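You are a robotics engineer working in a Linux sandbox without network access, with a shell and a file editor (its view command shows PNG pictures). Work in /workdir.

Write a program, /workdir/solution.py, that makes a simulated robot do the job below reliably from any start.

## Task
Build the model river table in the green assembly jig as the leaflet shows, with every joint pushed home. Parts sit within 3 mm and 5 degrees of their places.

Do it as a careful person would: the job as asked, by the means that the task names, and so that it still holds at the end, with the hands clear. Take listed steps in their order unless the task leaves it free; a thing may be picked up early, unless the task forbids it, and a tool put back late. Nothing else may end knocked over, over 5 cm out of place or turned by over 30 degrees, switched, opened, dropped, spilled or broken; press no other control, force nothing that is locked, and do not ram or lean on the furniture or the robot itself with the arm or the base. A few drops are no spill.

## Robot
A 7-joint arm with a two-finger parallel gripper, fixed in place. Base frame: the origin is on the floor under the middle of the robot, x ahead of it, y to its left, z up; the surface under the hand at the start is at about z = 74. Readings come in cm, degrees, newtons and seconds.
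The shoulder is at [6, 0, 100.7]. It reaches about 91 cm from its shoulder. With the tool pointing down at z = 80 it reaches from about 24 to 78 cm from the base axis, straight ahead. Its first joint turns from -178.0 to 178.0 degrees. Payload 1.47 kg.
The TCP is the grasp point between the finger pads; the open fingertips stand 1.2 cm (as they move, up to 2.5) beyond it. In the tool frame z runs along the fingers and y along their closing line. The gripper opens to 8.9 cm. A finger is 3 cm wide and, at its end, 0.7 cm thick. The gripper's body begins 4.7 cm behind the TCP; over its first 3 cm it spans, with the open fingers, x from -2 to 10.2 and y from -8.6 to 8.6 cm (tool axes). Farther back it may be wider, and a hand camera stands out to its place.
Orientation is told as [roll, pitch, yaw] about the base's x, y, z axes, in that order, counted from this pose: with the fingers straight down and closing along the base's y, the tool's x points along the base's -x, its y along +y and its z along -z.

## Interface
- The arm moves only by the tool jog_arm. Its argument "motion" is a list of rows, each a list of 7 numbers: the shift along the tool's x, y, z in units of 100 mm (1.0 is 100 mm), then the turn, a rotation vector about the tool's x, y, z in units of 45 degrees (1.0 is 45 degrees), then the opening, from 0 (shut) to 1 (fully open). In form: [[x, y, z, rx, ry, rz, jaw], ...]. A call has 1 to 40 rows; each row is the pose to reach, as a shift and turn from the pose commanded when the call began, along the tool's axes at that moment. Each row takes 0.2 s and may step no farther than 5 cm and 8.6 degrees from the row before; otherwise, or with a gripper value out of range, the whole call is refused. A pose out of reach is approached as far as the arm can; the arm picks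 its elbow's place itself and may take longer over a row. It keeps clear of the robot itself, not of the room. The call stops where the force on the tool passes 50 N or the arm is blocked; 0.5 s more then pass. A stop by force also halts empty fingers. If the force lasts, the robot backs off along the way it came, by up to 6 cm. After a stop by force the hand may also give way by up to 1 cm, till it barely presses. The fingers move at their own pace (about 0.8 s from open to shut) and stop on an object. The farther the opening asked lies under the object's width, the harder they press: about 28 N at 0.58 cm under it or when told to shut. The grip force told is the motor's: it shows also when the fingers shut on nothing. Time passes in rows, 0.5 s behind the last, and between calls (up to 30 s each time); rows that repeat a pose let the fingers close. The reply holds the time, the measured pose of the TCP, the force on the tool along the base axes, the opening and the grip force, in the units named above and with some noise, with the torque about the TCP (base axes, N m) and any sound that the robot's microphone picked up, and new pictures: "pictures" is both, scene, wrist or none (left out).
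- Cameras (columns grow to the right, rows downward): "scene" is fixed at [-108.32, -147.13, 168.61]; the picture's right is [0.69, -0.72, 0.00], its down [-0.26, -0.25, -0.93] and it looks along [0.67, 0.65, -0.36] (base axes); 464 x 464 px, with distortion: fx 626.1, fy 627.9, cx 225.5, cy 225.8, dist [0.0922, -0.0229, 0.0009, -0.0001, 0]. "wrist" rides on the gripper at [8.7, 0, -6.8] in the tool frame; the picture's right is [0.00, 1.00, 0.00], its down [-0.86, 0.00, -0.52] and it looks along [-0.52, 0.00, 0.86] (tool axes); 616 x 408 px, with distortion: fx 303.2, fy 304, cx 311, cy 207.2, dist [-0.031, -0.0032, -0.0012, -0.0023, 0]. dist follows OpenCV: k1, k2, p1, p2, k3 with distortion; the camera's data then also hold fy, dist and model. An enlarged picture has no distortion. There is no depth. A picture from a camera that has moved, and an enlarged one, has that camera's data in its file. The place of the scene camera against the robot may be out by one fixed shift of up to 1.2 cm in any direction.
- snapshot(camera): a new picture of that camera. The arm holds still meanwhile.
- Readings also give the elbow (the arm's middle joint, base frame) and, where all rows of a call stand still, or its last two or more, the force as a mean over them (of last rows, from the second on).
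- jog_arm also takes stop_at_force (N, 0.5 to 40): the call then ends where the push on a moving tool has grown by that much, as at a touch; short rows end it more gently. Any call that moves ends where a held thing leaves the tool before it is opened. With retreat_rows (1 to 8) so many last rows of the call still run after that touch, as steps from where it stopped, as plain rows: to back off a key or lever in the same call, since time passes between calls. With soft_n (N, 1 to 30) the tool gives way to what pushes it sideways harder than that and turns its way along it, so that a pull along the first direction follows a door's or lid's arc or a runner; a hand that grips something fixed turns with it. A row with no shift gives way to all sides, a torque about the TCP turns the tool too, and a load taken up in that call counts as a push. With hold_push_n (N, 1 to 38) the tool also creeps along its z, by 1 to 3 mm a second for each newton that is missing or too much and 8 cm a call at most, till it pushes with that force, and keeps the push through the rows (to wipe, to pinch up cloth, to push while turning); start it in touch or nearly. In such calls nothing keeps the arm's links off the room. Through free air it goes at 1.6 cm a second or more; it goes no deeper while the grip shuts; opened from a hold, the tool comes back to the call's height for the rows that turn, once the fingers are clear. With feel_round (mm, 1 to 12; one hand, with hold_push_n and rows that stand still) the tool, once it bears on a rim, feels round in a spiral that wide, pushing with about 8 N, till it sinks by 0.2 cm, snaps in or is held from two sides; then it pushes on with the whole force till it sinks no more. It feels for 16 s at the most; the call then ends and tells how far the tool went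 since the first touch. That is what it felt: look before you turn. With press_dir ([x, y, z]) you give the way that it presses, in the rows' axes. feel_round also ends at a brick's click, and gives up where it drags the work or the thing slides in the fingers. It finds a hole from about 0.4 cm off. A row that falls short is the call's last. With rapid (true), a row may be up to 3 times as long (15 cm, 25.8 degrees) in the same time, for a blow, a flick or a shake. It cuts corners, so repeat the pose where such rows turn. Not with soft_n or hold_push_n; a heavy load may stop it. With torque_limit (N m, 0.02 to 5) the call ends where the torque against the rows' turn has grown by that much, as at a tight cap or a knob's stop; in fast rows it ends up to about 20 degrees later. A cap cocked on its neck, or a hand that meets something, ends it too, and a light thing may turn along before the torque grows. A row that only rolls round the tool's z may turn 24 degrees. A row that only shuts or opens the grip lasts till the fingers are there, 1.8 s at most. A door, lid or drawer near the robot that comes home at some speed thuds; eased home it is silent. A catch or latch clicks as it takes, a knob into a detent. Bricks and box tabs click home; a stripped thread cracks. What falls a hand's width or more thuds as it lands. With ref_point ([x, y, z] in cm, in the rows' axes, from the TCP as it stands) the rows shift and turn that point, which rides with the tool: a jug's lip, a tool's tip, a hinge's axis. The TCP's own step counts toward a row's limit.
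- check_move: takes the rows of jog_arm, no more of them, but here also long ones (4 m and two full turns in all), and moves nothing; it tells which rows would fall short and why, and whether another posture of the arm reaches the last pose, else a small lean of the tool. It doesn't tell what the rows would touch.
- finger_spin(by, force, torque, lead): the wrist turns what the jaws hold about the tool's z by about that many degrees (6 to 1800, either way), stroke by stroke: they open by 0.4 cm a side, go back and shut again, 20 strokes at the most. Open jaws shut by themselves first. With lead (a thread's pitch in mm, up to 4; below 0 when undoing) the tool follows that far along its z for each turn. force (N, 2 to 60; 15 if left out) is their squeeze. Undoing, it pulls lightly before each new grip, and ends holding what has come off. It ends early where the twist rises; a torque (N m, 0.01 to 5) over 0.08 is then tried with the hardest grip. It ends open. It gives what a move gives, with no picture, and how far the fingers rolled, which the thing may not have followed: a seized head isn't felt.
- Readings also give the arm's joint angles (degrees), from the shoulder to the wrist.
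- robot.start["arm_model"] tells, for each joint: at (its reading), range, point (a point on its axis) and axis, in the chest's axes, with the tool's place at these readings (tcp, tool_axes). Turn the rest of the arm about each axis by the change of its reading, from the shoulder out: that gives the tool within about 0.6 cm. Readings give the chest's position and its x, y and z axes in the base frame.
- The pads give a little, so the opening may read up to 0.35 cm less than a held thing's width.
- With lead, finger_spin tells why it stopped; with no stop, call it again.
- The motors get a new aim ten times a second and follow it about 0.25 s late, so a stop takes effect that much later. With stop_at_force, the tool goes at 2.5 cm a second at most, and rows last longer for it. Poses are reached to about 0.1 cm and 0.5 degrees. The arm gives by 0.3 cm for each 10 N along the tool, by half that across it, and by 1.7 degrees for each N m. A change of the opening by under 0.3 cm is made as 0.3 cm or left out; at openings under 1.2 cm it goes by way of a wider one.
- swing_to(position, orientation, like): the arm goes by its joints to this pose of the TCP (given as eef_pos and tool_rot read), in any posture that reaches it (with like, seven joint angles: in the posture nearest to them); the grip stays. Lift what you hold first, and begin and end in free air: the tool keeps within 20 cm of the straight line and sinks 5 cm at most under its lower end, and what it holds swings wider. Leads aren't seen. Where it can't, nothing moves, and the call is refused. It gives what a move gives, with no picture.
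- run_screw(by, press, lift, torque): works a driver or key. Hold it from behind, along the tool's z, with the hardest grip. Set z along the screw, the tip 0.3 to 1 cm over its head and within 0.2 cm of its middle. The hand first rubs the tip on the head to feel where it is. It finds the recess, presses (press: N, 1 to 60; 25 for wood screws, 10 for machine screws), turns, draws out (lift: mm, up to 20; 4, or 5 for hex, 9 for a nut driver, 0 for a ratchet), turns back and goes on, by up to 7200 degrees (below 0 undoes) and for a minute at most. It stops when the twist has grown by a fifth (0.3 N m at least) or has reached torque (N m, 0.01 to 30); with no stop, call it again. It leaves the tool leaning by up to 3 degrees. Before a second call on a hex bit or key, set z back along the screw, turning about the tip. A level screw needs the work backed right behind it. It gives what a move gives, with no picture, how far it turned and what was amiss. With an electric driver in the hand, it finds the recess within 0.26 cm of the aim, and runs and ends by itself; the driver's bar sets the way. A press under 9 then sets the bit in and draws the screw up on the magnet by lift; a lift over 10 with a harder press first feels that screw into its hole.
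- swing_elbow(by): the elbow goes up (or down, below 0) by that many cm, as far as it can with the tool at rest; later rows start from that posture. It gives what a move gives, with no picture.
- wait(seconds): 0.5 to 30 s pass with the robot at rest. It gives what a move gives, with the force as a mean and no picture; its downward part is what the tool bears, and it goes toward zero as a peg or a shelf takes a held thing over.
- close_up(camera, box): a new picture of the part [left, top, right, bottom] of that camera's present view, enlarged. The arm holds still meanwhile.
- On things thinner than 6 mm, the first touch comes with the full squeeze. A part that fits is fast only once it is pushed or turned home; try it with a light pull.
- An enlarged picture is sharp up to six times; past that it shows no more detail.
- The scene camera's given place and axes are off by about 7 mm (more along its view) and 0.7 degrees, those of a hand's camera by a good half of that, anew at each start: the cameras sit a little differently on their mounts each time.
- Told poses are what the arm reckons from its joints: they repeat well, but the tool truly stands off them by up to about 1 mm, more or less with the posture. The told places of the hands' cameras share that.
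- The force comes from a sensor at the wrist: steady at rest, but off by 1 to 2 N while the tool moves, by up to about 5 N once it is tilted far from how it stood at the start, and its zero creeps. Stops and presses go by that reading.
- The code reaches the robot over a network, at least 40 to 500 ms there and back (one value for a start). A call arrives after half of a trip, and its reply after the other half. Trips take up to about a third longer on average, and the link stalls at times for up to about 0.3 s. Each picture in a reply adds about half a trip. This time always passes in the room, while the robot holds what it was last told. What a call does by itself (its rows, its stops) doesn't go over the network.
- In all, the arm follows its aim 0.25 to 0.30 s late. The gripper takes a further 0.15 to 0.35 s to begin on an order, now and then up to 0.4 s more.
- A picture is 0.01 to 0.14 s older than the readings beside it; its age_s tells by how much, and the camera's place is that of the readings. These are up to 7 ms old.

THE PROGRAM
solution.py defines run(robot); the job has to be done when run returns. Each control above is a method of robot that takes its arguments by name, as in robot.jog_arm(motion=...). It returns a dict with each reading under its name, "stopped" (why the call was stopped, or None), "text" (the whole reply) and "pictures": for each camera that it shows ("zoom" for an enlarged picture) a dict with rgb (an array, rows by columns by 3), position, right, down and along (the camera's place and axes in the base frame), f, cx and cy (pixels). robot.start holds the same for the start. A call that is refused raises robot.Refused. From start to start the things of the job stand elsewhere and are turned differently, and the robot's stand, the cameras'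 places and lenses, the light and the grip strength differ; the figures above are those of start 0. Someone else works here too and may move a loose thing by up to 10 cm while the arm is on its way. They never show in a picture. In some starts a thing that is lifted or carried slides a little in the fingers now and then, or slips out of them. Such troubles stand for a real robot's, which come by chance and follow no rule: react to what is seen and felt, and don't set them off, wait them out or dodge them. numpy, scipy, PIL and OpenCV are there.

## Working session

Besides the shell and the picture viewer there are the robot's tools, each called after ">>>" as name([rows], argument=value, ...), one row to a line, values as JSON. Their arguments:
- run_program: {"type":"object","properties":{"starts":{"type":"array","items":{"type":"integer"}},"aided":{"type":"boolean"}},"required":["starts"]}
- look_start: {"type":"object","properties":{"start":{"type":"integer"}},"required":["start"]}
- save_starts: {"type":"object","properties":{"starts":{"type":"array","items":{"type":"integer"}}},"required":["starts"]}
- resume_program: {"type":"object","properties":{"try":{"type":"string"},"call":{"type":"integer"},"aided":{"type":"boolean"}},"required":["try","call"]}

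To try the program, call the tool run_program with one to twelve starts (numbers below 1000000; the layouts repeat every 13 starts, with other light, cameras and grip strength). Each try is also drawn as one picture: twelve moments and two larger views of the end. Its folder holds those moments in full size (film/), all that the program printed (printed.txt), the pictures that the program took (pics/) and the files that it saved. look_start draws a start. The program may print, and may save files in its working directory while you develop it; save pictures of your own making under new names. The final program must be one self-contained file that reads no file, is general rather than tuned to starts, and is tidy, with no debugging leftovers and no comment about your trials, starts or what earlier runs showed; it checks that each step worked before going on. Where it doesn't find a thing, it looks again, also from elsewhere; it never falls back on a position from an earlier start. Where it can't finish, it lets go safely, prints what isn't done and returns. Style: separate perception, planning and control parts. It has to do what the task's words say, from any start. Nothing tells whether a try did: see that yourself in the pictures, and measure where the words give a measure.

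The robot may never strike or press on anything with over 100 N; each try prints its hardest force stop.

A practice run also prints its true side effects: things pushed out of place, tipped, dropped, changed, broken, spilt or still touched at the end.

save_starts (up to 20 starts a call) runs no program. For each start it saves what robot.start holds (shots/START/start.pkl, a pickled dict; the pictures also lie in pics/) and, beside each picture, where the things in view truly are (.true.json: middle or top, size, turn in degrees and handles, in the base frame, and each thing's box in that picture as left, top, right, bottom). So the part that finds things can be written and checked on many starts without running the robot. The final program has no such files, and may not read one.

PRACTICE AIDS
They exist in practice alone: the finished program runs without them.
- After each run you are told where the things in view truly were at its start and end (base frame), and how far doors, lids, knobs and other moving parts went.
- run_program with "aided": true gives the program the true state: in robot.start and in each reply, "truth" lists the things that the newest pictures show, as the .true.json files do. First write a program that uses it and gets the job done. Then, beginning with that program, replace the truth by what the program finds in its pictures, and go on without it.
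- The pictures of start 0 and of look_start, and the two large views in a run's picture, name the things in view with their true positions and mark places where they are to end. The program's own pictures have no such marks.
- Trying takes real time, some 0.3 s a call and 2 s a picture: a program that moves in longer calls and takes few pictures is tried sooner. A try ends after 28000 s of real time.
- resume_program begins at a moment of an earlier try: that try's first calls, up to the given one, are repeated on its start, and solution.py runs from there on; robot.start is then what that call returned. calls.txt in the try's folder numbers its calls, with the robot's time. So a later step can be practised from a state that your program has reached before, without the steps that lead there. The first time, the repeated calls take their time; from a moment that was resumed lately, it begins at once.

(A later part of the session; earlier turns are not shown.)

```bash
cd /workdir && cat src/60_arm.py src/65_eye.py src/70_hand.py
```

```text
# ======================================================================================
# Control
# ======================================================================================

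class Arm:
    """Sends moves to the robot and keeps track of the commanded pose, `aim`."""

    def __init__(self, robot):
        self.robot = robot
        self.kinematics = Kinematics(robot.start)
        self.reading = robot.start
        self.aim = self.pose
        self.opening = min(FULL_GAP, self.gap)

    @property
    def pose(self):
        rotation = Rotation.from_euler("xyz", self.reading["tool_rot"], degrees=True).as_matrix()
        return make_pose(self.reading["eef_pos"], rotation) @ FINGERS_DOWN

    @property
    def gap(self):
        return self.reading["finger_gap"]

    def send(self, poses, **options):
        """One call, with a row for each pose. Tells whether it ran to its end."""
        back = invert(self.aim)
        rows = [np.r_[twist_of(back @ pose) / [10, 10, 10, 45, 45, 45], self.opening / FULL_GAP].tolist() for pose in poses]
        self.reading = self.robot.jog_arm(motion=rows, **{"pictures": "none", **options})
        distance, angle = difference(self.pose, poses[-1])
        ended = not self.reading["stopped"] and distance < 1.5 and angle < 4
        self.aim = poses[-1] if ended else self.nearest_on([self.aim] + poses)
        ended or log("stopped:", self.reading["stopped"], distance, angle, self.reading["contact_force"], self.gap)
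        return ended

    def nearest_on(self, poses):
        """A stopped call leaves the aim on the rows' line, as far along as the tool got."""
        line, reached = [pose for a, b in zip(poses, poses[1:]) for pose in [a] + between(a, b, 0.05, 0.5)], self.pose
        nearest = min(line, key=lambda pose: np.dot(difference(pose, reached), (1, 0.1)))
        return nearest if np.dot(difference(nearest, reached), (1, 0.1)) < 0.5 else reached

    def follow(self, poses, **options):
        """Goes through the poses, in as many calls as that takes."""
        batch = []
        for pose in poses:
            if len(batch) == 40 or (batch and difference(self.aim, pose)[1] > 150):
                if not self.send(batch, **options):
                    return False
                batch = []
            batch.append(pose)
        return self.send(batch, **options)

    def rest(self, rows=2, **options):
        return self.send([self.aim] * rows, **options)

    def set_opening(self, gap):
        if gap != self.opening:
            self.opening = gap
            self.rest(1)
            self.rest(2)

    def swing(self, goal):
        """Goes by the joints, into the posture with the elbow above the line to the hand; tells whether the arm could."""
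        joints = self.kinematics.posture(goal)
        if joints is None:
            return False
        angles = Rotation.from_matrix((goal @ FINGERS_DOWN)[:3, :3]).as_euler("xyz", degrees=True)
        try:
            self.reading = self.robot.swing_to(position=goal[:3, 3].tolist(), orientation=angles.tolist(), like=joints.tolist())
        except self.robot.Refused:
            return False
        self.aim = self.pose if self.reading["stopped"] else goal
        return not self.reading["stopped"]

    def raise_elbow(self, allowed):
        """Rows let the elbow stray aside; beyond the allowed angle it is brought back. Tells whether nothing stopped that."""
        joints = self.kinematics.posture(self.aim)
        if joints is not None and np.abs(wrap(joints - self.reading["joint angles"])).max() > allowed:
            np.abs(wrap(joints - self.reading["joint angles"])).max() > 40 and log("swing by", joints - self.reading["joint angles"])
            self.swing(self.aim)
        return not self.reading["stopped"]


class Eye:
    """Takes pictures with the hand camera and measures things in them."""

    def __init__(self, arm):
        self.arm = arm
        self.mount_error = np.eye(4)
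        self.mount_readings = []    # how far the camera's told place on the tool lies from the usual one
        self.tint = bench_tint(self.shot(arm.robot.start["pictures"]["wrist"]))

    def shot(self, picture, enlarged=False):
        if not enlarged:
            self.mount_readings.append(twist_of(invert(self.arm.pose @ CAMERA_MOUNT) @ told_pose(picture)))
        mount = CAMERA_MOUNT @ pose_of(np.median(self.mount_readings, axis=0))
        return Shot(picture, self.mount_error, self.arm.gap, mount, enlarged)

    def look(self):
        self.arm.rest(3, pictures="wrist")
        return self.shot(self.arm.reading["pictures"]["wrist"])

    def enlarge(self, wide, pixel, factor):
        size = np.array(wide.rgb.shape[1::-1], float)
        corner = np.clip(pixel - size / factor / 2, 0, size - size / factor)
        reply = self.arm.robot.close_up(camera="wrist", box=np.r_[corner, corner + size / factor].tolist())
        return self.shot(reply["pictures"]["zoom"], enlarged=True)

    def details(self, wide, points, most):
        """Enlarged pictures that between them show most of the points."""
        pixels, depth = wide.project(points)
        factor = np.clip(np.median(depth) / wide.focal[0] / 0.018, 2, 6)
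        half = np.array(wide.rgb.shape[1::-1]) / factor / 2 * 0.92
        shots, left = [], pixels
        while len(shots) < most and len(left) > 0.08 * len(pixels):
            middles = np.concatenate([left[::5] + half * offset for offset in ((0, 0), (0, 0.8), (0, -0.8), (0.8, 0), (-0.8, 0))])
            inside = (np.abs(left - middles[:, None]) < half).all(2)
            chosen = inside[inside.sum(1).argmax()]
            shots.append(self.enlarge(wide, (left[chosen].min(0) + left[chosen].max(0)) / 2, factor))
            left = left[~chosen]
        return shots

    def photograph(self, things, others, most=3, wide=None):
        """The present view, and enlarged pictures of what it shows of the things."""
        wide = wide or self.look()
        points = np.concatenate([carry(thing.pose, thing.kind.shape.points[visible_edges(thing.kind.shape, thing.pose, wide, occluding(others, thing))])
                                 for thing in things])
        return [wide] + (self.details(wide, points, most) if len(points) >= 8 else [])


class Hand:
    """Moves the hand, and the part in it, among the things on the bench."""
    STRETCH = 13                # rows of a long way after which the elbow and the hold are checked
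    NUDGES = ((0, 0), (0, 0), (0.1, 0), (-0.1, 0), (0, 0.1), (0, -0.1), (0.17, 0.12), (-0.17, -0.12), (0.17, -0.12), (-0.17, 0.12))

    def __init__(self, arm, eye, planner):
        self.arm, self.eye, self.planner, self.world = arm, eye, planner, planner.world
        self.held = None        # the part in the fingers,
        self.hold = None        # its pose in the tool's frame,
        self.width = 0.0        # its width between them,
        self.origin = None      # and the pose that it was taken from

    def move(self, poses, **options):
        """Tells whether the move ran to its end."""
        ended = self.arm.follow(poses, **options)
        self.check_hold(ended)
        return ended

    def line(self, goal, step, **options):
        return self.move(between(self.arm.aim, goal, step), **options)

    def check_hold(self, ended=True):
        if self.held is None:
            return
        if not ended:
            self.arm.rest(3)
        self.held.pose = self.arm.pose @ self.hold
        if self.arm.gap < 0.5 * self.width:
            thing, self.held = self.held, None
            thing.lost = True
            raise Trouble(f"the {thing.kind.name} slipped out of the fingers")

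    def travel(self, goal):
        gap, load = (self.width, self.held.kind.shape.boxes.at(self.hold)) if self.held else (self.arm.opening, None)
        route = self.planner.route(self.arm.aim, goal, gap, self.world.obstacles(self.held), load)
        if route is None:
            raise Trouble("there is no clear way")
        across, down = route
        for first in range(0, len(across), self.STRETCH):
            ended = self.move(across[first:first + self.STRETCH]) and self.arm.raise_elbow(15 if across[first + self.STRETCH:] else 2)
            self.check_hold(ended)
            if not ended:
                raise Trouble("a move was stopped on the way")
        if not self.move(down):
            raise Trouble("a move was stopped on the way down")

    def withdraw(self, distance=4.0):
        """Backs out along the fingers, or else straight up, as far as there is room."""
        start, obstacles = self.arm.aim, self.world.obstacles(self.held)
        ways = [between(start, goal, 1.0) for goal in (backed(start, distance), shift(z=distance) @ start, backed(start, distance / 2))]
        self.move(max(ways, key=lambda way: min(0.08, *(self.planner.room(pose, self.arm.gap, obstacles) for pose in way))))

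    def take(self, thing, grip, opening):
        """Takes a part and lifts it a little."""
        arm, goal, name = self.arm, thing.pose @ grip.tool, thing.kind.name
        arm.set_opening(opening)
        self.travel(backed(goal, 4))
        arrived = self.line(goal, 0.5, stop_at_force=8)
        fit = refit(thing, [self.eye.look()], self.world.others(thing), IN_PLACE, 0.4)
        log("at grip", name, grip.cost, opening, arrived, twist_of(invert(goal) @ arm.pose), fit.support, fit.weakest, twist_of(invert(thing.pose) @ fit.pose))
        if arrived and fit.support > 0.4:
            arm.set_opening(0)
            log("shut", arm.gap, grip.width, arm.reading["gripper_force"], arm.reading["contact_force"])
            if -0.45 < arm.gap - grip.width < opening - grip.width - 0.2:
                return self.lift(thing, grip)
            arm.set_opening(opening)
        if fit.support > 0.4:
            thing.misses += (goal @ shift(z=fingertip(grip.width)),)
        self.withdraw()
        thing.lost = True
        raise Trouble(f"the fingers missed the {name}")

    def lift(self, thing, grip):
        """Lifts a gripped part a little; if it can't be seen there, or has nearly slid out, it is put back."""
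        arm, start = self.arm, self.arm.aim
        self.held, self.width, self.origin = thing, arm.gap, thing.pose
        self.hold = invert(arm.pose) @ thing.pose @ grip.settling
        self.line(shift(z=2.0) @ start, 0.5, stop_at_force=20)
        if self.measure_hold() and bite(thing.kind, invert(self.hold), self.width) > min(0.6, 0.6 * bite(thing.kind, grip.shut, grip.width)):
            return
        self.line(start, 0.15, stop_at_force=4)
        self.release()
        thing.lost = True
        raise Trouble(f"the {thing.kind.name} is not held well")

    def measure_hold(self):
        """Finds how the part sits in the fingers; tells whether the pictures showed it."""
        thing, wide = self.held, self.eye.look()
        self.check_hold()
        thing.pose, others = wide.tool @ self.hold, self.world.others(thing)
        shots = self.eye.photograph([thing], others, wide=wide)
        fit = fit_held(thing, wide.tool, shots, others)
        keep("hold", thing, self.world, shots, fit)
        log("hold", twist_of(invert(wide.tool) @ fit.pose @ invert(self.hold)), fit.support, fit.weakest)
        if fit.sound:
            thing.pose, self.hold = fit.pose, invert(wide.tool) @ fit.pose
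        return fit.sound

    def lower(self, poses, force, step=0.15):
        """Takes the held part through the poses, till it meets something."""
        tools = [self.arm.aim] + [pose @ invert(self.hold) for pose in poses]
        return self.move([tool for a, b in zip(tools, tools[1:]) for tool in between(a, b, step, 0.5)], stop_at_force=force)

    def release(self):
        thing, obstacles = self.held, self.world.obstacles(self.held)
        self.held = None
        self.arm.set_opening(self.planner.opening(self.arm.aim, self.width, obstacles, (0.9, 0.6, 0.45)) or self.width + 0.6)
        self.withdraw()
        return thing

    def confirm_hold(self, step, seat):
        if not (self.measure_hold() and self.planner.can_fit(step, seat, invert(self.hold), self.width, self.world.obstacles(self.held), -0.1)):
            raise Trouble(f"the {step.kind.name} has shifted in the fingers")

    def insert(self, step, seat):
        """Takes the held part to its joint, puts it in and lets it go."""
        self.travel(self.world.target(step, seat, step.entry + 2.0) @ invert(self.hold))
        if not (self.start_wedge if step.kind is WEDGE else self.sink)(step, seat):
            raise Trouble(f"the {step.kind.name} does not go into its joint")
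        self.held.step, self.held.seat = step, seat
        if step.spread:
            self.lower([shift(*self.world.outward(step) * step.spread) @ seat], 4, 0.1)
            self.arm.rest(3)
            log("spread", twist_of(invert(self.world.jig.pose) @ self.arm.pose @ self.hold), self.arm.reading["contact_force"])
            self.held.pose = shift(*self.world.outward(step) * min(step.spread, 0.08)) @ seat
        if self.world.lean and len(self.world.fitted(WALNUT)) == 2:
            self.world.set_lean(0.0)
            self.lower([self.held.seat], 6, 0.1)
        self.release()

    def sink(self, step, seat):
        """Lowers the held part into its joint; where it meets the rim, it tries again a little aside."""
        world = self.world
        for nudge in self.NUDGES:
            self.confirm_hold(step, seat)
            lowest = release_height(step, invert(self.hold), self.width)
            aside = shift(*world.jig.pose[:3, :2] @ nudge)
            way = [aside @ pose for pose in world.way_in(step, seat, lowest - step.overtravel)]
            self.lower(way[:1], 5, 0.5)
            self.arm.rest(2)
            log("hover", nudge, twist_of(invert(way[0]) @ self.arm.pose @ self.hold))
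            self.lower(way[1:], 4)
            height = self.height_over(seat) - lowest
            log("down", height, twist_of(invert(way[-1]) @ self.held.pose), self.arm.reading["contact_force"])
            if height > 0.15 and self.measure_hold():
                height = self.height_over(seat) - lowest
            if 0.15 < height < min(0.9, step.entry - 0.3):
                self.lower([shift(z=-height - step.overtravel) @ self.held.pose], step.push, 0.1)
                height = self.height_over(seat) - lowest
                log("pushed", height, twist_of(invert(way[-1]) @ self.held.pose), self.arm.reading["contact_force"])
            if height < min(0.9, step.entry - 0.3):
                self.held.pose = shift(z=-lowest) @ self.held.pose
                return True
            self.lower([pose for pose in way[::-1] if pose[2, 3] > self.held.pose[2, 3] + 0.2] + [shift(z=0.7) @ way[0]], 15, 0.4)
        return False

    def start_wedge(self, step, seat):
        """Lowers a wedge till its tip is just past the floor of the leg's notch; it is let go there and pressed afterwards.

        The tip feels its way outward over that floor, so that it passes close to the leg's face. Farther
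        out or deeper down, the stiff fingers would force the joint open and the wedge would drop too far.
        """
        world, outward, sideways = self.world, -0.08, [0, 0, 0.05, -0.05, 0, 0.1, -0.1, 0.15, -0.15]
        while sideways and outward < 0.25:
            self.confirm_hold(step, seat)
            aside = world.outward(step) * outward + world.jig.pose[:3, 1] * sideways[0]
            over = shift(*aside) @ shift(z=step.entry + 0.5) @ world.target(step, seat)
            self.lower([over], 5, 0.5)
            self.trim(over)
            start = self.arm.aim
            log("wedge over", outward, sideways[0], twist_of(invert(world.jig.pose) @ self.arm.pose @ self.hold), self.arm.reading["contact_force"])
            ended = self.line(shift(z=0.5 - self.height_over(seat)) @ start, 0.15, stop_at_force=3)
            self.check_hold(ended=False)
            log("wedge down", ended, twist_of(invert(world.jig.pose) @ self.arm.pose @ self.hold), self.arm.reading["contact_force"])
            if ended and self.height_over(seat) < 0.7:
                return True
            on_stretcher = self.height_over(seat) > 1.4
            outward += 0.035 * (outward < 0 or not on_stretcher)
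            sideways = sideways[int(on_stretcher):]
            self.line(shift(z=1.0) @ start, 0.4)
        return False

    def trim(self, pose):
        """Brings the held part's lower end exactly to where this pose has it.

        The arm stops only on a grid of poses; leaning the part a little shifts that grid against its end.
        """
        trials = []
        for direction in (None, 0, 180, 90, 270, 45, 225, 135, 315, 22, 202, 112, 292):
            lean = np.eye(4) if direction is None else turn(*0.5 * turn(z=direction)[:3, 0])
            self.move([pose @ lean @ invert(self.hold)] * 3)
            trials.append((np.linalg.norm(self.held.pose[:2, 3] - pose[:2, 3]), self.arm.pose))
            if trials[-1][0] < 0.025:
                break
        log("trim", np.array([trial[0] for trial in trials]))
        self.move([min(trials, key=lambda trial: trial[0])[1]] * 3)

    def height_over(self, seat):
        return self.held.middle[2] - carry(seat, self.held.kind.shape.centre)[2]

    def set_down(self, pose):
        self.travel(shift(z=2.0) @ pose @ invert(self.hold))
        self.measure_hold()
        self.lower([shift(z=1.5) @ pose], 5, 0.5)
        self.lower([shift(z=-0.2) @ pose], 4)
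        self.held.pose = pose
        self.release()

    def set_down_here(self):
        """Lowers the held part till something bears it, and lets it go."""
        self.lower([shift(z=BENCH - 0.2 - lowest_point(self.held.boxes)) @ self.held.pose], 4, 0.3)
        self.release()

    def park(self):
        self.travel(self.planner.overhead(self.arm.aim))

    def drag(self, thing, tool, way):
        """Sets the shut fingers on a loose part and draws it over the bench."""
        arm = self.arm
        arm.set_opening(0)
        self.travel(shift(z=1.5) @ tool)
        thing.lost = True
        if not self.line(shift(z=-1.0) @ tool, 0.15, stop_at_force=3):
            log("touch", twist_of(invert(tool) @ arm.pose), arm.reading["contact_force"])
            self.line(way @ arm.aim, 0.5, hold_push_n=4, press_dir=(-arm.aim[2, :3]).tolist())
            log("dragged", twist_of(invert(way @ tool) @ arm.pose), arm.reading["contact_force"])
            arm.aim, thing.pose = arm.pose, way @ thing.pose
        self.line(shift(z=3) @ arm.aim, 0.5)

    def press(self, thing, force):
        """Presses a fitted part home with the shut fingers, where it stands highest."""
        tops, homes = (carry(pose, thing.step.pads) for pose in (thing.pose, thing.seat))
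        for pad in np.argsort(homes[:, 2] - tops[:, 2]):
            height, tool = tops[pad, 2] - homes[pad, 2], self.planner.choose_press(thing, tops[pad])
            if height > 0.12 and tool is not None:
                self.arm.set_opening(0)
                self.travel(shift(z=1.5) @ tool)
                self.line(shift(z=-height - thing.step.overtravel - 0.1) @ tool, 0.1, stop_at_force=force)
                log("pressed", height, self.arm.pose[2, 3] - tool[2, 3], self.arm.reading["contact_force"])
                self.line(shift(z=3) @ tool, 0.5)
```

```bash
cd /workdir && cat src/75_scout.py src/80_job.py src/90_run.py; cat dev/x_dev.py dev/x_state.py dev/x_drop.py dev/mk.sh dev/mkd.sh dev/build.sh dev/summ.sh
```

```text
class Scout:
    """Takes the camera to where it can see things, and keeps the world's record of them true."""
    ON_THE_BENCH = {FOOT: 2, RAIL: 1, STRETCHER: 1, BEARER: 2, WALNUT: 2, RIVER: 1, HOLDER: 1}
    SAFE_HEIGHT = BENCH + 39

    def __init__(self, hand):
        self.hand, self.arm, self.eye, self.planner, self.world = hand, hand.arm, hand.eye, hand.planner, hand.world

    def overviews(self, azimuths, radius=55):
        """Pictures from high above the bench, in those of these directions from the shoulder that the arm can take."""
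        arm = self.arm
        for azimuth in azimuths:
            point = carry(shift(*arm.kinematics.shoulder[:2], BENCH) @ turn(z=azimuth), (radius, -10, 0))
            goal = view_pose(point, 51, azimuth - 90, 15)
            if self.visit(goal) if arm.aim[2, 3] < self.SAFE_HEIGHT - 0.5 else arm.swing(goal):
                yield self.eye.look()

    def sweep(self, radius, offsets):
        return list(self.overviews(self.arm.kinematics.polar(self.world.jig.pose)[1] + np.array(offsets), radius))

    def find_jig(self):
        start = self.arm.kinematics.polar(self.arm.aim)[1]
        for shot in self.overviews(start + np.array([0, 25, -25, 50, -50, 75, -75, 100, -100])):
            if found := identify(PlanView([shot], self.eye.tint, shot.eye, 45), {JIG: 1}, [], calibrated=False):
                return found[0]
        raise Trouble("the jig is nowhere to be seen")

    def survey(self):
        """Finds the jig, the leaflet and the parts, and measures how the camera sits on the hand."""
        arm, world, eye = self.arm, self.world, self.eye
        arm.set_opening(FULL_GAP)
        self.hand.line(shift(z=max(0, self.SAFE_HEIGHT - arm.aim[2, 3])) @ arm.aim, 3.0)
        jig = world.jig = self.find_jig()
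        plan = PlanView(self.sweep(55, range(-54, 73, 18)), eye.tint, jig.middle, 72)
        jig.pose = (identify(plan, {JIG: 1}, [], calibrated=False) or [jig])[0].pose
        jig.pose = max(jig.pose, jig.pose @ turn(z=180), key=lambda pose: pose[:2, 1] @ jig.middle[:2])
        self.take_stock(plan, calibrated=False)
        self.calibrate()
        for shot in plan.shots:
            shot.pose = shot.told @ eye.mount_error
        self.take_stock(plan, calibrated=True)
        for radius in (53, 42):
            if self.missing():
                plan.shots += self.sweep(radius, range(-81, 100, 18))
                self.take_stock(plan, calibrated=True)
        if self.missing():
            raise Trouble("not found: " + ", ".join(kind.name for kind in self.missing()))
        world.clutter = find_clutter(plan, world.things)
        world.set_bounds()

    def missing(self):
        counts = {kind: count - len(self.world.loose(kind)) for kind, count in self.ON_THE_BENCH.items()}
        return {kind: count for kind, count in counts.items() if count}

    def take_stock(self, plan, calibrated):
        """Lists afresh what the pictures show round the jig."""
        world = self.world
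        world.things = [world.jig] + find_leaflet(plan, world.jig.pose)
        while found := identify(plan, self.missing(), world.things, calibrated):
            world.things += found
        for holder in world.loose(HOLDER):
            world.things += holder_contents(plan.shots, holder, self.eye.tint)

    def calibrate(self):
        """Looks at the jig's four screws from all round, with the jig now to the left and now to the right."""
        jig, eye, views = self.world.jig, self.eye, []
        azimuth, screws = self.arm.kinematics.polar(jig.pose)[1], carry(jig.pose, JIG_SCREWS)
        for turned, distance in ((0, 24), (27, 28), (-14, 22)):
            for yaw, pitch, ahead, aside in ((45, 0, 0, 10), (45, 15, -4, -10), (135, 22, 0, -10), (135, -10, 3, 10),
                                             (225, 22, -4, 10), (225, -10, 3, -10), (315, 0, 3, -10), (315, 15, 0, 10)):
                point = jig.pose[:3, 3] + carry(turn(z=azimuth + yaw + turned), (ahead, aside, 0))
                if self.visit(view_pose(point, distance, azimuth + yaw + turned, pitch)):
                    wide = eye.look()
                    shots = [(eye.enlarge(wide, wide.project(screws[screw])[0], 6), screw) for screw in np.nonzero(wide.sees(screws))[0]]
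                    crosses = [(shot, screw, screw_cross(shot, screws[screw], eye.tint)) for shot, screw in shots]
                    views.append([cross for cross in crosses if cross[2] is not None])
            if sum(map(len, views)) >= 20:
                mount_error, pose, misses = calibrate(views, jig.pose)
                log("calibration", np.median(eye.mount_readings, axis=0), [len(view) for view in views], twist_of(mount_error), twist_of(pose), np.percentile(misses, [50, 80, 100]))
                if (misses < 0.04).sum() >= 19:
                    eye.mount_error, jig.pose, jig.seat = mount_error, pose, pose
                    return
        raise Trouble("the camera could not be measured against the jig")

    def visit(self, pose):
        """Goes to a view pose, if there is room there and a way to it, and spreads the fingers so that they hide little."""
        arm, obstacles = self.arm, self.world.obstacles()
        if (pose is None or min(self.planner.room(pose, gap, obstacles) for gap in (arm.opening, FULL_GAP)) < 0.5
                or not self.planner.route(arm.aim, pose, arm.opening, obstacles)):
            return False
        self.hand.travel(pose)
        arm.set_opening(FULL_GAP)
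        return True

    def sight(self, thing, grip):
        """Measures a loose part closely, from above the grip that is meant for it; in doubt also from elsewhere."""
        goal, others = thing.pose @ grip.tool, self.world.others(thing)
        poses = [self.planner.raised(backed(goal, back), goal[2, 3] + height) for back, height in ((4, 8), (8, 12), (12, 17))]
        if not (any(self.visit(raised[0]) for raised in poses if raised) or any(map(self.visit, self.planner.best_views(thing, 3)))):
            raise Trouble(f"there is no view of the {thing.kind.name}")
        shots = self.eye.photograph([thing], others)
        fit = fit_loose(thing, shots, others)
        if fit.support > 0.3 and (fit.support < 0.55 or fit.weakest < 0.4):
            log("doubt", thing.kind.name, twist_of(invert(thing.pose) @ fit.pose), fit.support, fit.weakest)
            shots += self.photograph([thing], self.planner.best_views(thing, 2))
            fit = fit_loose(thing, shots, others)
        keep("sight", thing, self.world, shots, fit)
        log("sight", thing.kind.name, twist_of(invert(thing.pose) @ fit.pose), fit.support, fit.weakest)
        if not fit.sound:
            thing.lost = True
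            raise Trouble(f"the {thing.kind.name} is not where it was")
        thing.pose = fit.pose

    def photograph(self, things, poses):
        return [shot for pose in poses if self.visit(pose) for shot in self.eye.photograph(things, self.world.others())]

    def inspect(self, things):
        """Measures fitted parts, a single one from two sides, several from four; in doubt it looks again."""
        world = self.world
        corners = np.concatenate([thing.boxes.corners() for thing in things])
        middle, size = (corners.min(0) + corners.max(0)) / 2, np.ptp(corners, axis=0).max()
        outer = carry(invert(world.jig.pose), middle)[0]
        views = (((-40, -25), (35, -30), (145, -30), (220, -25)) if len(things) > 1 else ((225, -5), (140, -15)) if outer > 3
                 else ((-45, -5), (40, -15)) if outer < -3 else ((-55, -5), (235, -15)))
        shots = self.photograph(things, [self.planner.viewpoint(middle, 15 + 0.4 * size, pitch, heading(world.jig.pose[:3, 0]) + facing)
                                         for facing, pitch in views])
        if world.lean or (world.fitted(WALNUT) and not world.fitted(RIVER)):
            self.measure_lean(shots)
        fits = []
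        for thing in things:
            fit, seen = fit_in_place(thing, shots, world.others(thing)), shots
            if not shows_home(fit, thing) or fit.spread[:3].max() > 0.06:
                log("doubt", thing.kind.name, twist_of(invert(thing.seat) @ fit.pose), fit.support, fit.weakest, fit.seen, fit.spread)
                seen = shots + self.photograph([thing], self.planner.best_views(thing, 2))
                fit = fit_in_place(thing, seen, world.others(thing))
            keep("inspect", thing, world, seen, fit)
            log("inspect", thing.kind.name, twist_of(invert(world.jig.pose) @ fit.pose @ invert(thing.seat) @ world.jig.pose @ shift(*(thing.step.seat @ shift(*thing.kind.shape.centre))[:3, 3])) - np.r_[(thing.step.seat @ shift(*thing.kind.shape.centre))[:3, 3], 0, 0, 0], fit.support, fit.weakest, fit.seen, fit.spread[:3].max())
            thing.pose = fit.pose if fit.sound else thing.pose
            fits.append(fit)
        return fits

    def measure_lean(self, shots):
        """Finds from the bearers how far the trestle has tipped."""
        world, bearers, trials = self.world, self.world.fitted(BEARER), []
        for lean in (0, -2, 2, -4, 4):
            world.set_lean(lean)
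            fits = [refit(bearer, shots, world.others(bearer), IN_PLACE, 0.4) for bearer in bearers]
            trials.append((sum(fit.support * fit.weakest for fit in fits), fits))
        fits = max(trials, key=lambda trial: trial[0])[1]
        rises = [np.sign(fit.pose[:3, 0] @ world.jig.pose[:3, 1]) * fit.pose[:3, 0] @ world.jig.pose[:3, 2] for fit in fits if fit.sound]
        world.set_lean(np.degrees(np.mean(rises)) if rises and len(world.fitted(WALNUT)) == 1 else 0.0)
        log("lean", world.lean, np.degrees(rises), np.array([trial[0] for trial in trials]))
        for bearer, fit in zip(bearers, fits):
            bearer.pose = fit.pose if fit.sound else bearer.pose

    def search(self, thing):
        """Looks for a lost thing round where it was last, then over the whole bench."""
        world = self.world
        self.look_round(thing.middle)
        for radius in (55, 42):
            if not thing.lost:
                return
            shots = self.sweep(radius, range(-81, 100, 18))
            space = SpaceView(shots, self.eye.tint, thing.kind.material, world.others(thing), world.worth_searching, world.jig.middle, 72, 0.7)
            for _ in range(3):
                places = space.places(thing.kind.shape)
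                if thing.lost and places and places[0][0] > 0.35:
                    point = carry(places[0][1], thing.kind.shape.centre)
                    log("overview", radius, places[0][0], point)
                    space.clear(point, 6)
                    self.look_round(point)
        if thing.lost:
            raise Trouble(f"the {thing.kind.name} is nowhere to be seen")

    def look_round(self, point):
        """Looks at a place from all sides, for whatever is lost."""
        point = np.r_[point[:2], BENCH + 2]
        shots = [self.eye.look() for pose in self.planner.views_round(point, 6) if self.visit(pose)]
        self.check_loose(shots, point)
        for thing in sorted(self.world.things, key=lambda thing: thing.kind is not HOLDER):
            if thing.lost:
                self.recognise(thing, shots, point)

    def recognise(self, thing, shots, point):
        """If the pictures seem to show a lost thing near the point, it is measured from close by."""
        world, others = self.world, self.world.others(thing)
        places = SpaceView(shots, self.eye.tint, thing.kind.material, others, world.worth_searching, point, 25, 0.4).places(thing.kind.shape)
        fits = fit_anyhow(thing, world.likely_poses(thing), places, shots, others)
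        keep("search", thing, world, shots, fits[0] if fits else Fit(thing.pose))
        log("search", thing.kind.name, len(shots), [round(place[0], 2) for place in places[:1]], np.array([fit.support for fit in fits[:8]]))
        if not fits or fits[0].support < 0.4:
            return
        found = Thing(thing.kind, fits[0].pose)
        world.things.append(found)
        try:
            shots = self.photograph([found], self.planner.best_views(found, 3))
        finally:
            world.things.remove(found)
        fit = best_first([fit_loose(Thing(thing.kind, fit.pose), shots, others) for fit in fits[:6]])[0]
        keep("found", thing, world, shots, fit)
        log("found", twist_of(fit.pose @ shift(*thing.kind.shape.centre)), fit.pose[2, :3], fit.support, fit.weakest)
        if fit.sound and fit.weakest > 0.22:
            world.put(thing, fit.pose)

    def check_loose(self, shots, point):
        """Loose things near the point may have been knocked: those that the pictures don't show are lost."""
        for thing in self.world.others():
            if thing.seat is None and thing.kind is not LEAFLET and thing.boxes.gap_to(Boxes.spanning([[point, point]]), 18) < 18:
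                fit = fit_loose(thing, shots, self.world.others(thing))
                log("loose", thing.kind.name, fit.support, fit.weakest, fit.seen, difference(fit.pose, thing.pose)[0])
                thing.lost = is_missing(fit)
                thing.pose = fit.pose if fit.sound else thing.pose


# ======================================================================================
# The job
# ======================================================================================

class Job:
    """Works through the leaflet; after a setback it looks again and goes on from what it finds."""
    SETBACKS = 10               # at one step
    MOVES = 8                   # of one part from place to place on the bench

    def __init__(self, robot):
        self.world = World()
        arm = Arm(robot)
        self.planner = Planner(arm.kinematics, self.world)
        self.hand = Hand(arm, Eye(arm), self.planner)
        self.scout = Scout(self.hand)
        self.review_due = False     # all fitted parts have to be looked over before the work goes on

    def build(self):
        """Tells whether the table was finished."""
        setbacks = collections.Counter()
        while max(setbacks.values(), default=0) < self.SETBACKS:
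            try:
                if not self.advance():
                    return True
                checkpoint(self)
            except Exception as error:
                setbacks[len(self.world.open_steps())] += 1
                print(f"Setback: {error}.")
                isinstance(error, Trouble) or log(traceback.format_exc()[-1500:])
                checkpoint(self)
        return False

    def wind_up(self):
        """Sets down whatever is still held, and takes the hand clear of the bench."""
        hand = self.hand
        for action in (self.put_away, hand.set_down_here, hand.park):
            try:
                if hand.held or action == hand.park:
                    action()
            except Exception as error:
                print(f"Setback: {error}.")

    def advance(self):
        """Does the next thing that is due; tells whether there was one."""
        world, steps = self.world, self.world.open_steps()
        lost = [thing for thing in world.things if thing.lost]
        if world.area is None:
            self.scout.survey()
        elif self.hand.held:
            self.put_away()
        elif lost:
            self.scout.search(lost[0])
        elif steps and (seated := world.find_seated()):
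            thing, thing.step, thing.seat = seated
            self.review_due = True
        elif self.review_due and world.fitted():
            self.secure(world.fitted())
            self.review_due = False
        elif not steps:
            return False
        elif thing := self.planner.hemmed_in():
            self.relocate(thing)
        else:
            self.fit(world.next_step())
        return True

    def fit(self, step):
        """Fits a part for the step, or else moves what has to be moved before it can."""
        world, planner = self.world, self.planner
        parts = sorted(world.loose(step.kind), key=lambda thing: planner.kinematics.polar(thing.pose)[0])
        for thing in parts:
            if choice := planner.choose_grip(thing, step):
                log("==== step", self.world.steps.index(step), step.kind.name, "t", self.hand.arm.reading["time_s"])
                self.scout.sight(thing, choice[0])
                if choice := planner.choose_grip(thing, step):
                    grip, opening, seat = choice
                    self.hand.take(thing, grip, opening)
                    self.review_due = True
                    self.hand.insert(step, seat)
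                    self.secure([thing] + (world.fitted(BEARER) if step.kind is WALNUT else []))
                    self.review_due = step.kind in (STRETCHER, WEDGE, RIVER) or (step.kind is BEARER and not world.loose(BEARER))
                    return
        parts = world.blocking(step) or parts
        for thing in parts:
            clasp = planner.choose_clasp(thing)
            firm = clasp and not thing.misses and bite(thing.kind, clasp[0].shut, clasp[0].width) > min(0.7, 0.6 * thing.kind.shape.size.min())
            if not firm and thing.moves < self.MOVES // 2 and (drag := planner.choose_drag(thing)):
                log("==== drag", thing.kind.name, drag[1][:2, 3], drag[0][:3, 2], "t", self.hand.arm.reading["time_s"])
                thing.moves += 1
                return self.hand.drag(thing, *drag)
            if clasp:
                return self.relocate(thing)
        for thing in parts:
            if neighbour := planner.in_the_way(thing):
                return self.relocate(neighbour, away_from=[thing])
        parts[0].lost, parts[0].misses = True, ()
        raise Trouble(f"the hand can't get at the {step.kind.name}")

    def relocate(self, thing, away_from=()):
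        log("==== relocate", thing.kind.name, "t", self.hand.arm.reading["time_s"])
        thing.moves += 1
        self.scout.sight(thing, self.planner.choose_clasp(thing)[0])
        clasp = self.planner.choose_clasp(thing)
        if clasp is None or thing.moves > self.MOVES:
            raise Trouble(f"the {thing.kind.name} can't be brought to where it can be taken")
        log("clasp", clasp[0].cost, clasp[1], (thing.pose @ clasp[0].tool)[:3, 2], clasp[0].tool[:3, 3])
        self.hand.take(thing, *clasp)
        self.put_away(away_from)

    def put_away(self, away_from=()):
        """Sets the held part down where it can be taken for its step."""
        hand = self.hand
        spot = self.planner.choose_spot(hand.held, hand.hold, hand.width, away_from)
        log("spot", None if spot is None else twist_of(spot))
        hand.set_down(hand.origin if spot is None else spot)

    def secure(self, things):
        """Checks that fitted parts are home, presses those that stand proud, and gives up those that are out."""
        for thing, fit in zip(things, self.scout.inspect(things)):
            for effort in (1, 1, 1.5, 2, 2.5):
                if not (fit.sound and stands_proud(thing)) or (effort > 1 and is_home(thing)):
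                    break
                self.hand.press(thing, effort * thing.step.push)
                fit, = self.scout.inspect([thing])
            if is_missing(fit) or not is_home(thing):
                self.world.loosen(thing)
                thing.lost = not fit.sound
                raise Trouble(f"the {thing.kind.name} is not in its seat")


def run(robot):
    job = Job(robot)
    finished = job.build()
    job.wind_up()
    if finished:
        print("The table is built, and every part was seen in its seat.")
    else:
        print("Not done:", ", ".join(f"fitting a {step.kind.name}" for step in job.world.open_steps()) or "the last check")
_N = [0, 0]
import builtins
def print(*a, **k):
    if __name__ not in ('lib', '__main__'):
        with open('log.txt', 'a') as h: builtins.print(*a, **k, file=h)
        if not str(a[0]).startswith(('Setback', 'The table', 'Not done', 'cpu', 'RESULT')): return
    builtins.print(*a, **k)
def log(*a):
    print(*[round(float(x), 2) if isinstance(x, (float, np.floating)) else x for x in a])
def keep(tag, thing, world, shots, fit):
    _N[0] += 1
    if tag == 'inspect' and shots is _LAST[0]: shots = _LAST[1]
    else: _LAST[:] = [shots, _N[0]]
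    dump(dict(thing=thing, pose=fit.pose, world=world, shots=shots), f'k{_N[0]:03d}_{tag}_{thing.kind.name.replace(" ", "")}.pkl', world)
    print(f'[k{_N[0]}]', end=' ')
_LAST = [None, 0]
_CALLS = [0]
class Counting:
    def __init__(self, robot): self._r = robot
    def __getattr__(self, n):
        v = getattr(self._r, n)
        if n in ('jog_arm', 'swing_to', 'close_up', 'snapshot', 'check_move', 'wait'):
            def f(**k):
                r = v(**k)
                _CALLS[0] += 1
                return r
            return f
        return v
def checkpoint(job):
    dump(job, f'c{_CALLS[0]:04d}.pkl', job.world, job.hand.arm.robot)
    print(f'[c{_CALLS[0]}]')
RESUME = None
_run, _Job = run, Job
def run(robot):
    global Job
    robot = Counting(robot)
    if RESUME:
        job = undump(RESUME, robot); job.hand.arm.reading = robot.start; _CALLS[0] = int(RESUME[-8:-4])
        def Job(robot):
            global Job
            Job = _Job
            return job
    _Job.SETBACKS = 4
    _run(robot)
    import resource; print('cpu', round(time.process_time()), 'MB', resource.getrusage(0).ru_maxrss//1024)


import pickle, os, sys, time, traceback, types
np.set_printoptions(precision=2, suppress=True, linewidth=200)
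KINDS = {k.name: k for k in (FOOT, RAIL, LEG, STRETCHER, WEDGE, BEARER, WALNUT, RIVER, JIG, HOLDER, LEAFLET)}
_G = globals()
class _P(pickle.Pickler):
    def persistent_id(self, o):
        if isinstance(o, Kind): return ('kind', o.name)
        if o is getattr(self, 'robot', self): return ('robot',)
        if isinstance(o, type) and _G.get(o.__name__) is o and o.__module__ == _G['__name__']: return ('class', o.__name__)
        if isinstance(o, Step): return ('step', self.steps.index(o))
        if isinstance(o, dict) and 'eef_pos' in o: return ('reading', [(k, v) for k, v in o.items() if k in ('eef_pos', 'tool_rot', 'finger_gap', 'time_s', 'contact_force')])
        if isinstance(o, Shot): return ('shot', {k: v for k, v in vars(o).items() if k != '_blurred'})
class _U(pickle.Unpickler):
    def persistent_load(self, i):
        if i[0] == 'shot':
            s = Shot.__new__(Shot); s.__dict__.update(i[1]); s._blurred = {}; return s
        return {'kind': lambda: KINDS[i[1]], 'robot': lambda: self.robot, 'class': lambda: _G[i[1]], 'step': lambda: self.steps[i[1]], 'reading': lambda: dict(i[1])}[i[0]]()
def dump(obj, f, world, robot=None):
    with open(f, 'wb') as h:
        p = _P(h); p.steps = world.steps
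        if robot is not None: p.robot = robot
        p.dump(obj)
def undump(f, robot=None):
    u = _U(open(f, 'rb')); u.robot = robot; u.steps = leaflet_steps(); return u.load()
DROPS = {}   # step index -> share of the way
_insert, _move = Hand.insert, Hand.move
def _drop_insert(self, step, seat):
    k = self.world.steps.index(step)
    done = self.world.__dict__.setdefault('dropped', set())
    if 'plan' not in self.world.__dict__:
        rng = np.random.default_rng(int(abs(self.eye.tint[0]) * 1e6))
        self.world.plan = dict(DROPS) or {int(rng.choice([6, 7])): float(rng.choice([0.1, 0.2, 0.3, 0.45, 0.6])), int(rng.choice([1, 2, 3, 4, 5, 8, 9, 10, 11, 12])): float(rng.uniform(0.05, 0.6))}
        print('RESULT plan', self.world.plan)
    DROPS.update(self.world.plan)
    if k in DROPS and k not in done:
        done.add(k)
        goal = self.world.target(step, seat, step.entry + 2.0) @ invert(self.hold)
        across, down = self.planner.route(self.arm.aim, goal, self.width, self.world.obstacles(self.held), self.held.kind.shape.boxes.at(self.hold))
        way = across + down
        way = way[:max(1, int(len(way) * DROPS[k]))]
        self.arm.follow(way[:-1]) if len(way) > 1 else None
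        self.arm.opening = self.width + 1.0
        self.arm.follow([way[-1]] * 4)
        print('RESULT DROPPED', step.kind.name, 'at', (self.arm.pose @ self.hold @ shift(*step.kind.shape.centre))[:3, 3])
        self.arm.set_opening(0)
        self.check_hold(False)
    return _insert(self, step, seat)
Hand.insert = _drop_insert
#!/bin/bash
# mk.sh [checkpoint]
cd /workdir; dev/build.sh dev/x_state.py dev/x_dev.py
[ -n "$1" ] && sed -i "s#^RESUME = None#RESUME = '/workdir/runs/$1.pkl'#" solution.py
grep -n '^RESUME' solution.py
#!/bin/bash
# mkd.sh DROPS [checkpoint]
cd /workdir; dev/build.sh dev/x_state.py dev/x_dev.py dev/x_drop.py
sed -i "s/^DROPS = {}/DROPS = {$1}/; s/Job.SETBACKS = 4/Job.SETBACKS = 5/" solution.py
[ -n "$2" ] && sed -i "s#^RESUME = None#RESUME = '/workdir/runs/$2.pkl'#" solution.py
grep -n '^RESUME\|^DROPS' solution.py
#!/bin/bash
cd /workdir; cat src/[0-9]*.py $@ > solution.py; python3 -c "import ast;ast.parse(open('solution.py').read())"; wc -l solution.py
#!/bin/bash
cd /workdir; for r in runs/$1*; do echo -n "${r#runs/}: "; awk '/^==== /{printf " |%s",($2=="step"?$3:substr($2,1,1) substr($3,1,2))} /^down /{if($2>0.15)printf " %s",$2} /^pushed/{printf "p%s",$2} /^pressed/{printf " P"} /^wedge down/{printf " %s",substr($3,1,1)} /^Setback/{printf " SB"} /^spot None/{printf " none"} /^The table/{printf " BUILT"}' $r/log.txt; echo; done
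```

```bash
cd /workdir && sed -n 365,428p src/45_plan.py; cat dev/lib.py dev/show.py dev/t.py
```

```text
def view_pose(point, distance, yaw, pitch):
    """The tool's pose from which the camera has the point a little above the picture's middle."""
    attitude = turn(z=yaw) @ turn(y=pitch) @ FINGERS_DOWN
    seen = carry(attitude @ CAMERA_MOUNT, distance * unit(np.array([0, -0.08, 1])))
    return shift(*(point - seen)) @ attitude


def backed(tool, distance):
    return tool @ shift(z=-distance)


class Planner:
    """Checks poses and ways for reach and for room."""
    LOW_THINGS = Boxes.spanning([[(-200, -200, 0), (200, 200, BENCH + 2.5)]])

    def __init__(self, kinematics, world):
        self.kinematics, self.world = kinematics, world

    def room(self, tool, gap, obstacles, load=None, joints=None):
        """The least gap between the obstacles and the arm with its load; below 0 if out of reach."""
        joints = self.kinematics.posture(tool) if joints is None else joints
        if joints is None:
            return -10.0
        carried = Boxes.joined([hand_boxes(gap)] + ([load] if load else []))
        return Boxes.joined([carried.at(tool), self.kinematics.forearm(joints)]).gap_to(obstacles)

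    def opening(self, tool, width, obstacles, slacks, margin=0.08):
        """The widest opening with which the hand can come down to the pose, or leave it; or None."""
        if self.room(tool, width, obstacles) < margin:
            return None
        for slack in slacks:
            gap = min(FULL_GAP, width + 2 * slack)
            if all(self.room(backed(tool, back), gap, obstacles) > margin for back in (0, 2, 4)):
                return gap
        return None

    def raised(self, tool, height, inward=0.0):
        """The pose at that height, drawn towards the shoulder as far as asked or as the reach needs."""
        radius, azimuth = self.kinematics.polar(tool)
        for pull in np.r_[inward + np.array([0, 1, 2, 4, 7, 11, 16]), -2, -4]:
            pose = turn(z=azimuth) @ shift(x=-min(pull, max(radius - 28, 0))) @ turn(z=-azimuth) @ tool
            pose[2, 3] = max(height, tool[2, 3])
            joints = self.kinematics.posture(pose)
            if joints is not None:
                return pose, joints
        return None

    def is_clear(self, start, end, gap, obstacles, load):
        """Whether the straight way keeps clear of the obstacles, or at least comes no nearer than its start."""
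        margin = min(0.5, self.room(start, gap, obstacles, load) - 0.1)
        return all(self.room(pose, gap, obstacles, load) >= margin for pose in between(start, end, 1.0))

    def overhead(self, pose):
        """An easy pose high over the bench, in the same direction from the shoulder."""
        azimuth = self.kinematics.polar(pose)[1]
        return shift(*self.kinematics.shoulder[:2]) @ turn(z=azimuth) @ shift(42, 0, BENCH + 42) @ turn(z=180) @ FINGERS_DOWN

    def way_down(self, goal, gap, obstacles, load=None, step=3.0):
        """A route to the goal from overhead, at the last along the fingers if need be; or None."""
        for pose in (backed(goal, distance) for distance in (0, 5, 10)):
            if self.is_clear(goal, pose, gap, obstacles, load) and (arch := self.arch(self.overhead(goal), pose, gap, obstacles, load, step)):
                return [self.overhead(goal)] + arch[0], arch[1] + between(pose, goal, 1.0)
import glob,sys,pickle,time
sys.path.insert(0,'/workdir/dev')
exec(''.join(open(f).read() for f in sorted(glob.glob('/workdir/src/[0-9]*.py'))+['/workdir/dev/x_state.py']))
from mont import mont
np.set_printoptions(precision=3,suppress=True,linewidth=160)
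X11=pose_of([0.189,0.375,-0.101,0.3,-0.11,-0.222])
def pk(f): return list(pickle.load(open(f,'rb'))['pictures'].values())[0]
def LS(n,ids,run='007_start11'): return [Shot(pk(f'/workdir/runs/{run}/{n}_{i}.pkl'),X11,8.88) for i in ids]
def draw(shot,items,occ=(),sc=1):
    im=np.ascontiguousarray(cv2.resize(shot.rgb[...,::-1],None,fx=sc,fy=sc,interpolation=cv2.INTER_CUBIC))
    for shape,pose in items:
        v=visible_edges(shape,pose,shot,occ)
        for p in shot.project(carry(pose,shape.points[v]))[0]:
            cv2.circle(im,tuple(int(round(x)) for x in ((p+.5)*sc-.5)*16),12,(255,255,0),-1,cv2.LINE_AA,4)
    return im
def edge_report(shape,pose,shots,occ=(),sym=True):
    rows={}
    for shot in shots:
        v=visible_edges(shape,pose,shot,occ)
        if v.sum()<8: continue
        m=match_edges(shape,pose,np.eye(4),shot,v,0.08)
        tan={tuple(p):t for p,t in zip(shape.points,shape.tangents)}
        for p,o,s,sl in zip(m.points,m.offsets,m.strengths,m.slopes):
            t=tan[tuple(p)]; ax=np.argmax(np.abs(t))
            if abs(t[ax])<0.999: key=('slant',)
            else: key=('xyz'[ax],)+tuple(np.round(np.abs(np.delete(p,ax)),2))
            k=np.argmin(np.abs(o)+10*(s<0.2))
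            sg=np.sign(p+1e-9)
            if s[k]>0.2 and abs(o[k])<0.12: rows.setdefault(key,[]).append((*(sl[:3]*sg),o[k]))
    for k,r in sorted(rows.items(),key=str):
        r=np.array(r)
        if len(r)>6:
            d=np.linalg.solve(r[:,:3].T@r[:,:3]+0.03*len(r)*np.eye(3),r[:,:3].T@r[:,3])
            print('   ',k[0],np.array(k[1:]),len(r),d, ' <<<' if np.abs(d).max()>0.015 else '')
def survey_shots(s,run='010',X=np.eye(4)):
    d=pickle.load(open(f'/workdir/runs/{run}_start{s}/survey.pkl','rb'))
    out=[]
    for r in d['views']:
        out.append(Shot(r['pictures']['wrist'],X,r['finger_gap']))
    th={}
    for r in [d['start']]+d['views']:
        for t in r['truth']: th[(t['name'],tuple(t['centre']))]=t
    return out,list(th.values())
KINDS = {k.name: k for k in (FOOT, RAIL, LEG, STRETCHER, WEDGE, BEARER, WALNUT, RIVER, JIG, HOLDER, LEAFLET)}
def load_world(s):
    w=World(); w.things=[Thing(KINDS[n],p) for n,p in pickle.load(open(f'/workdir/dev/world{s}.pkl','rb'))]
    for t in w.things:
        z={JIG:74.9,LEG:74.8,WEDGE:74.8}.get(t.kind,74)
        t.pose=shift(*t.pose[:2,3],z)@turn(z=heading(t.pose[:3,0]))
    w.jig=w.things[0]; w.jig.seat=w.jig.pose
    k=Kinematics(pickle.load(open(f'/workdir/shots/{s}/start.pkl','rb')))
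    return w,Planner(k,w)
def load_keep(f):
    d=pickle.load(open(f,'rb')); shots=[]
    for p in d['shots']:
        s=Shot.__new__(Shot); s.__dict__.update(p); s.fingers=Boxes(**p['fingers']); s._blurred={}; shots.append(s)
    d['shots']=shots; d['kind']=KINDS[d['kind']]; d['others']=[Thing(KINDS[n],p,seat=q) for n,p,q in d['others']]
    return d

NAMES={'table foot':FOOT,'table leg':LEG,'tusk wedge':WEDGE,'top bearer':BEARER,'walnut top half':WALNUT,'foot rail':RAIL,'slotted stretcher':STRETCHER,'resin river':RIVER,'slotted block':HOLDER}
def true_world(s):
    if s==12:
        import glob
        j=undump(sorted(glob.glob('/workdir/runs/029_start12/c*.pkl'))[0]); w=World(); w.things=[Thing(t.kind,t.pose) for t in j.world.things]; w.jig=w.things[0]; w.jig.seat=w.jig.pose; w.set_bounds()
        return w,Planner(j.planner.kinematics,w)
    w,pl=load_world(s); tr=survey_shots(s)[1]; ds=[]
    for t in w.things:
        c=[np.array(x['centre'][:2])-t.middle[:2] for x in tr if NAMES.get(x['name']) is t.kind]
        if c:
            d=min(c,key=np.linalg.norm); t.pose=shift(*d)@t.pose; ds.append(d)
    for t in w.things:
        if t.kind in(JIG,LEAFLET): t.pose=shift(*np.mean(ds,0))@t.pose
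    w.jig.seat=w.jig.pose; w.set_bounds()
    return w,pl
def plan_pic(w,extra=(),sc=7):
    im=np.full((int(150*sc*0.75),int(160*sc*0.8),3),255,np.uint8)
    def px(p): return np.round(np.c_[(64-p[:,1])*sc,(105-p[:,0])*sc]).astype(np.int32)
    for r in (30,60,72): cv2.circle(im,tuple(map(int,px(np.array([[6.,0]]))[0])),r*sc,(200,200,200))
    for boxes,col in [(t.boxes,(0,0,0) if t.seat is None else (0,140,0)) for t in w.things]+[(w.clutter,(255,0,255))]+[(e,(0,0,255)) for e in extra]:
        for c in boxes.corners().reshape(-1,8,3): cv2.polylines(im,[cv2.convexHull(px(c))],True,col)
    for t in w.things: cv2.putText(im,t.kind.name[:3],tuple(map(int,px(t.middle[None])[0])),0,.45,(255,0,0))
    return im
# show.py RUN COLS k[:i,j]... [-n no overlay] [-w wide only]
from lib import *
def load_k(run,k):
    d=undump(glob.glob(f'/workdir/runs/{run}/k{int(k):03d}_*')[0])
    if isinstance(d['shots'],int): d['shots']=undump(glob.glob(f"/workdir/runs/{run}/k{d['shots']:03d}_*")[0])['shots']
    return d
if __name__=='__main__':
    run,cols=sys.argv[1],int(sys.argv[2]); ims=[]
    for a in sys.argv[3:]:
        if a[0]=='-': continue
        k,_,idx=a.partition(':'); d=load_k(run,k); t=d['thing']
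        shots=[d['shots'][int(i)] for i in idx.split(',')] if idx else [s for s in d['shots'] if not('-w' in sys.argv and s.enlarged)]
        for s in shots: ims.append(draw(s,[] if '-n' in sys.argv else [(t.kind.shape,d['pose'])],occluding(d['world'].others(t),t)))
    mont(ims,cols)
from show import *
import os
files=sorted(glob.glob('/workdir/runs/03[89]*/k*_hold_*'))
for f in files[int(sys.argv[1])::2]:
    d=undump(f); t,w,shots=d['thing'],d['world'],d['shots']; tool=shots[0].tool; about=invert(t.pose)@tool
    ch=twist_of(invert(tool)@d['pose']@about)
    if np.linalg.norm(ch[:3])<0.17 and np.linalg.norm(ch[3:])<1.2: continue
    others=w.others(t)
    firm=refit(t,shots,others,FIRM_IN_HAND,0.2,about)
    fin=fit_held(t,tool,shots,others)
    print(f[14:-4].replace('_start',' ').replace('_hold_',' '),'firm %.2f %.2f'%(firm.support,firm.weakest),'final %.2f %.2f'%(fin.support,fin.weakest),twist_of(invert(tool)@fin.pose@about).round(2),flush=True)
```

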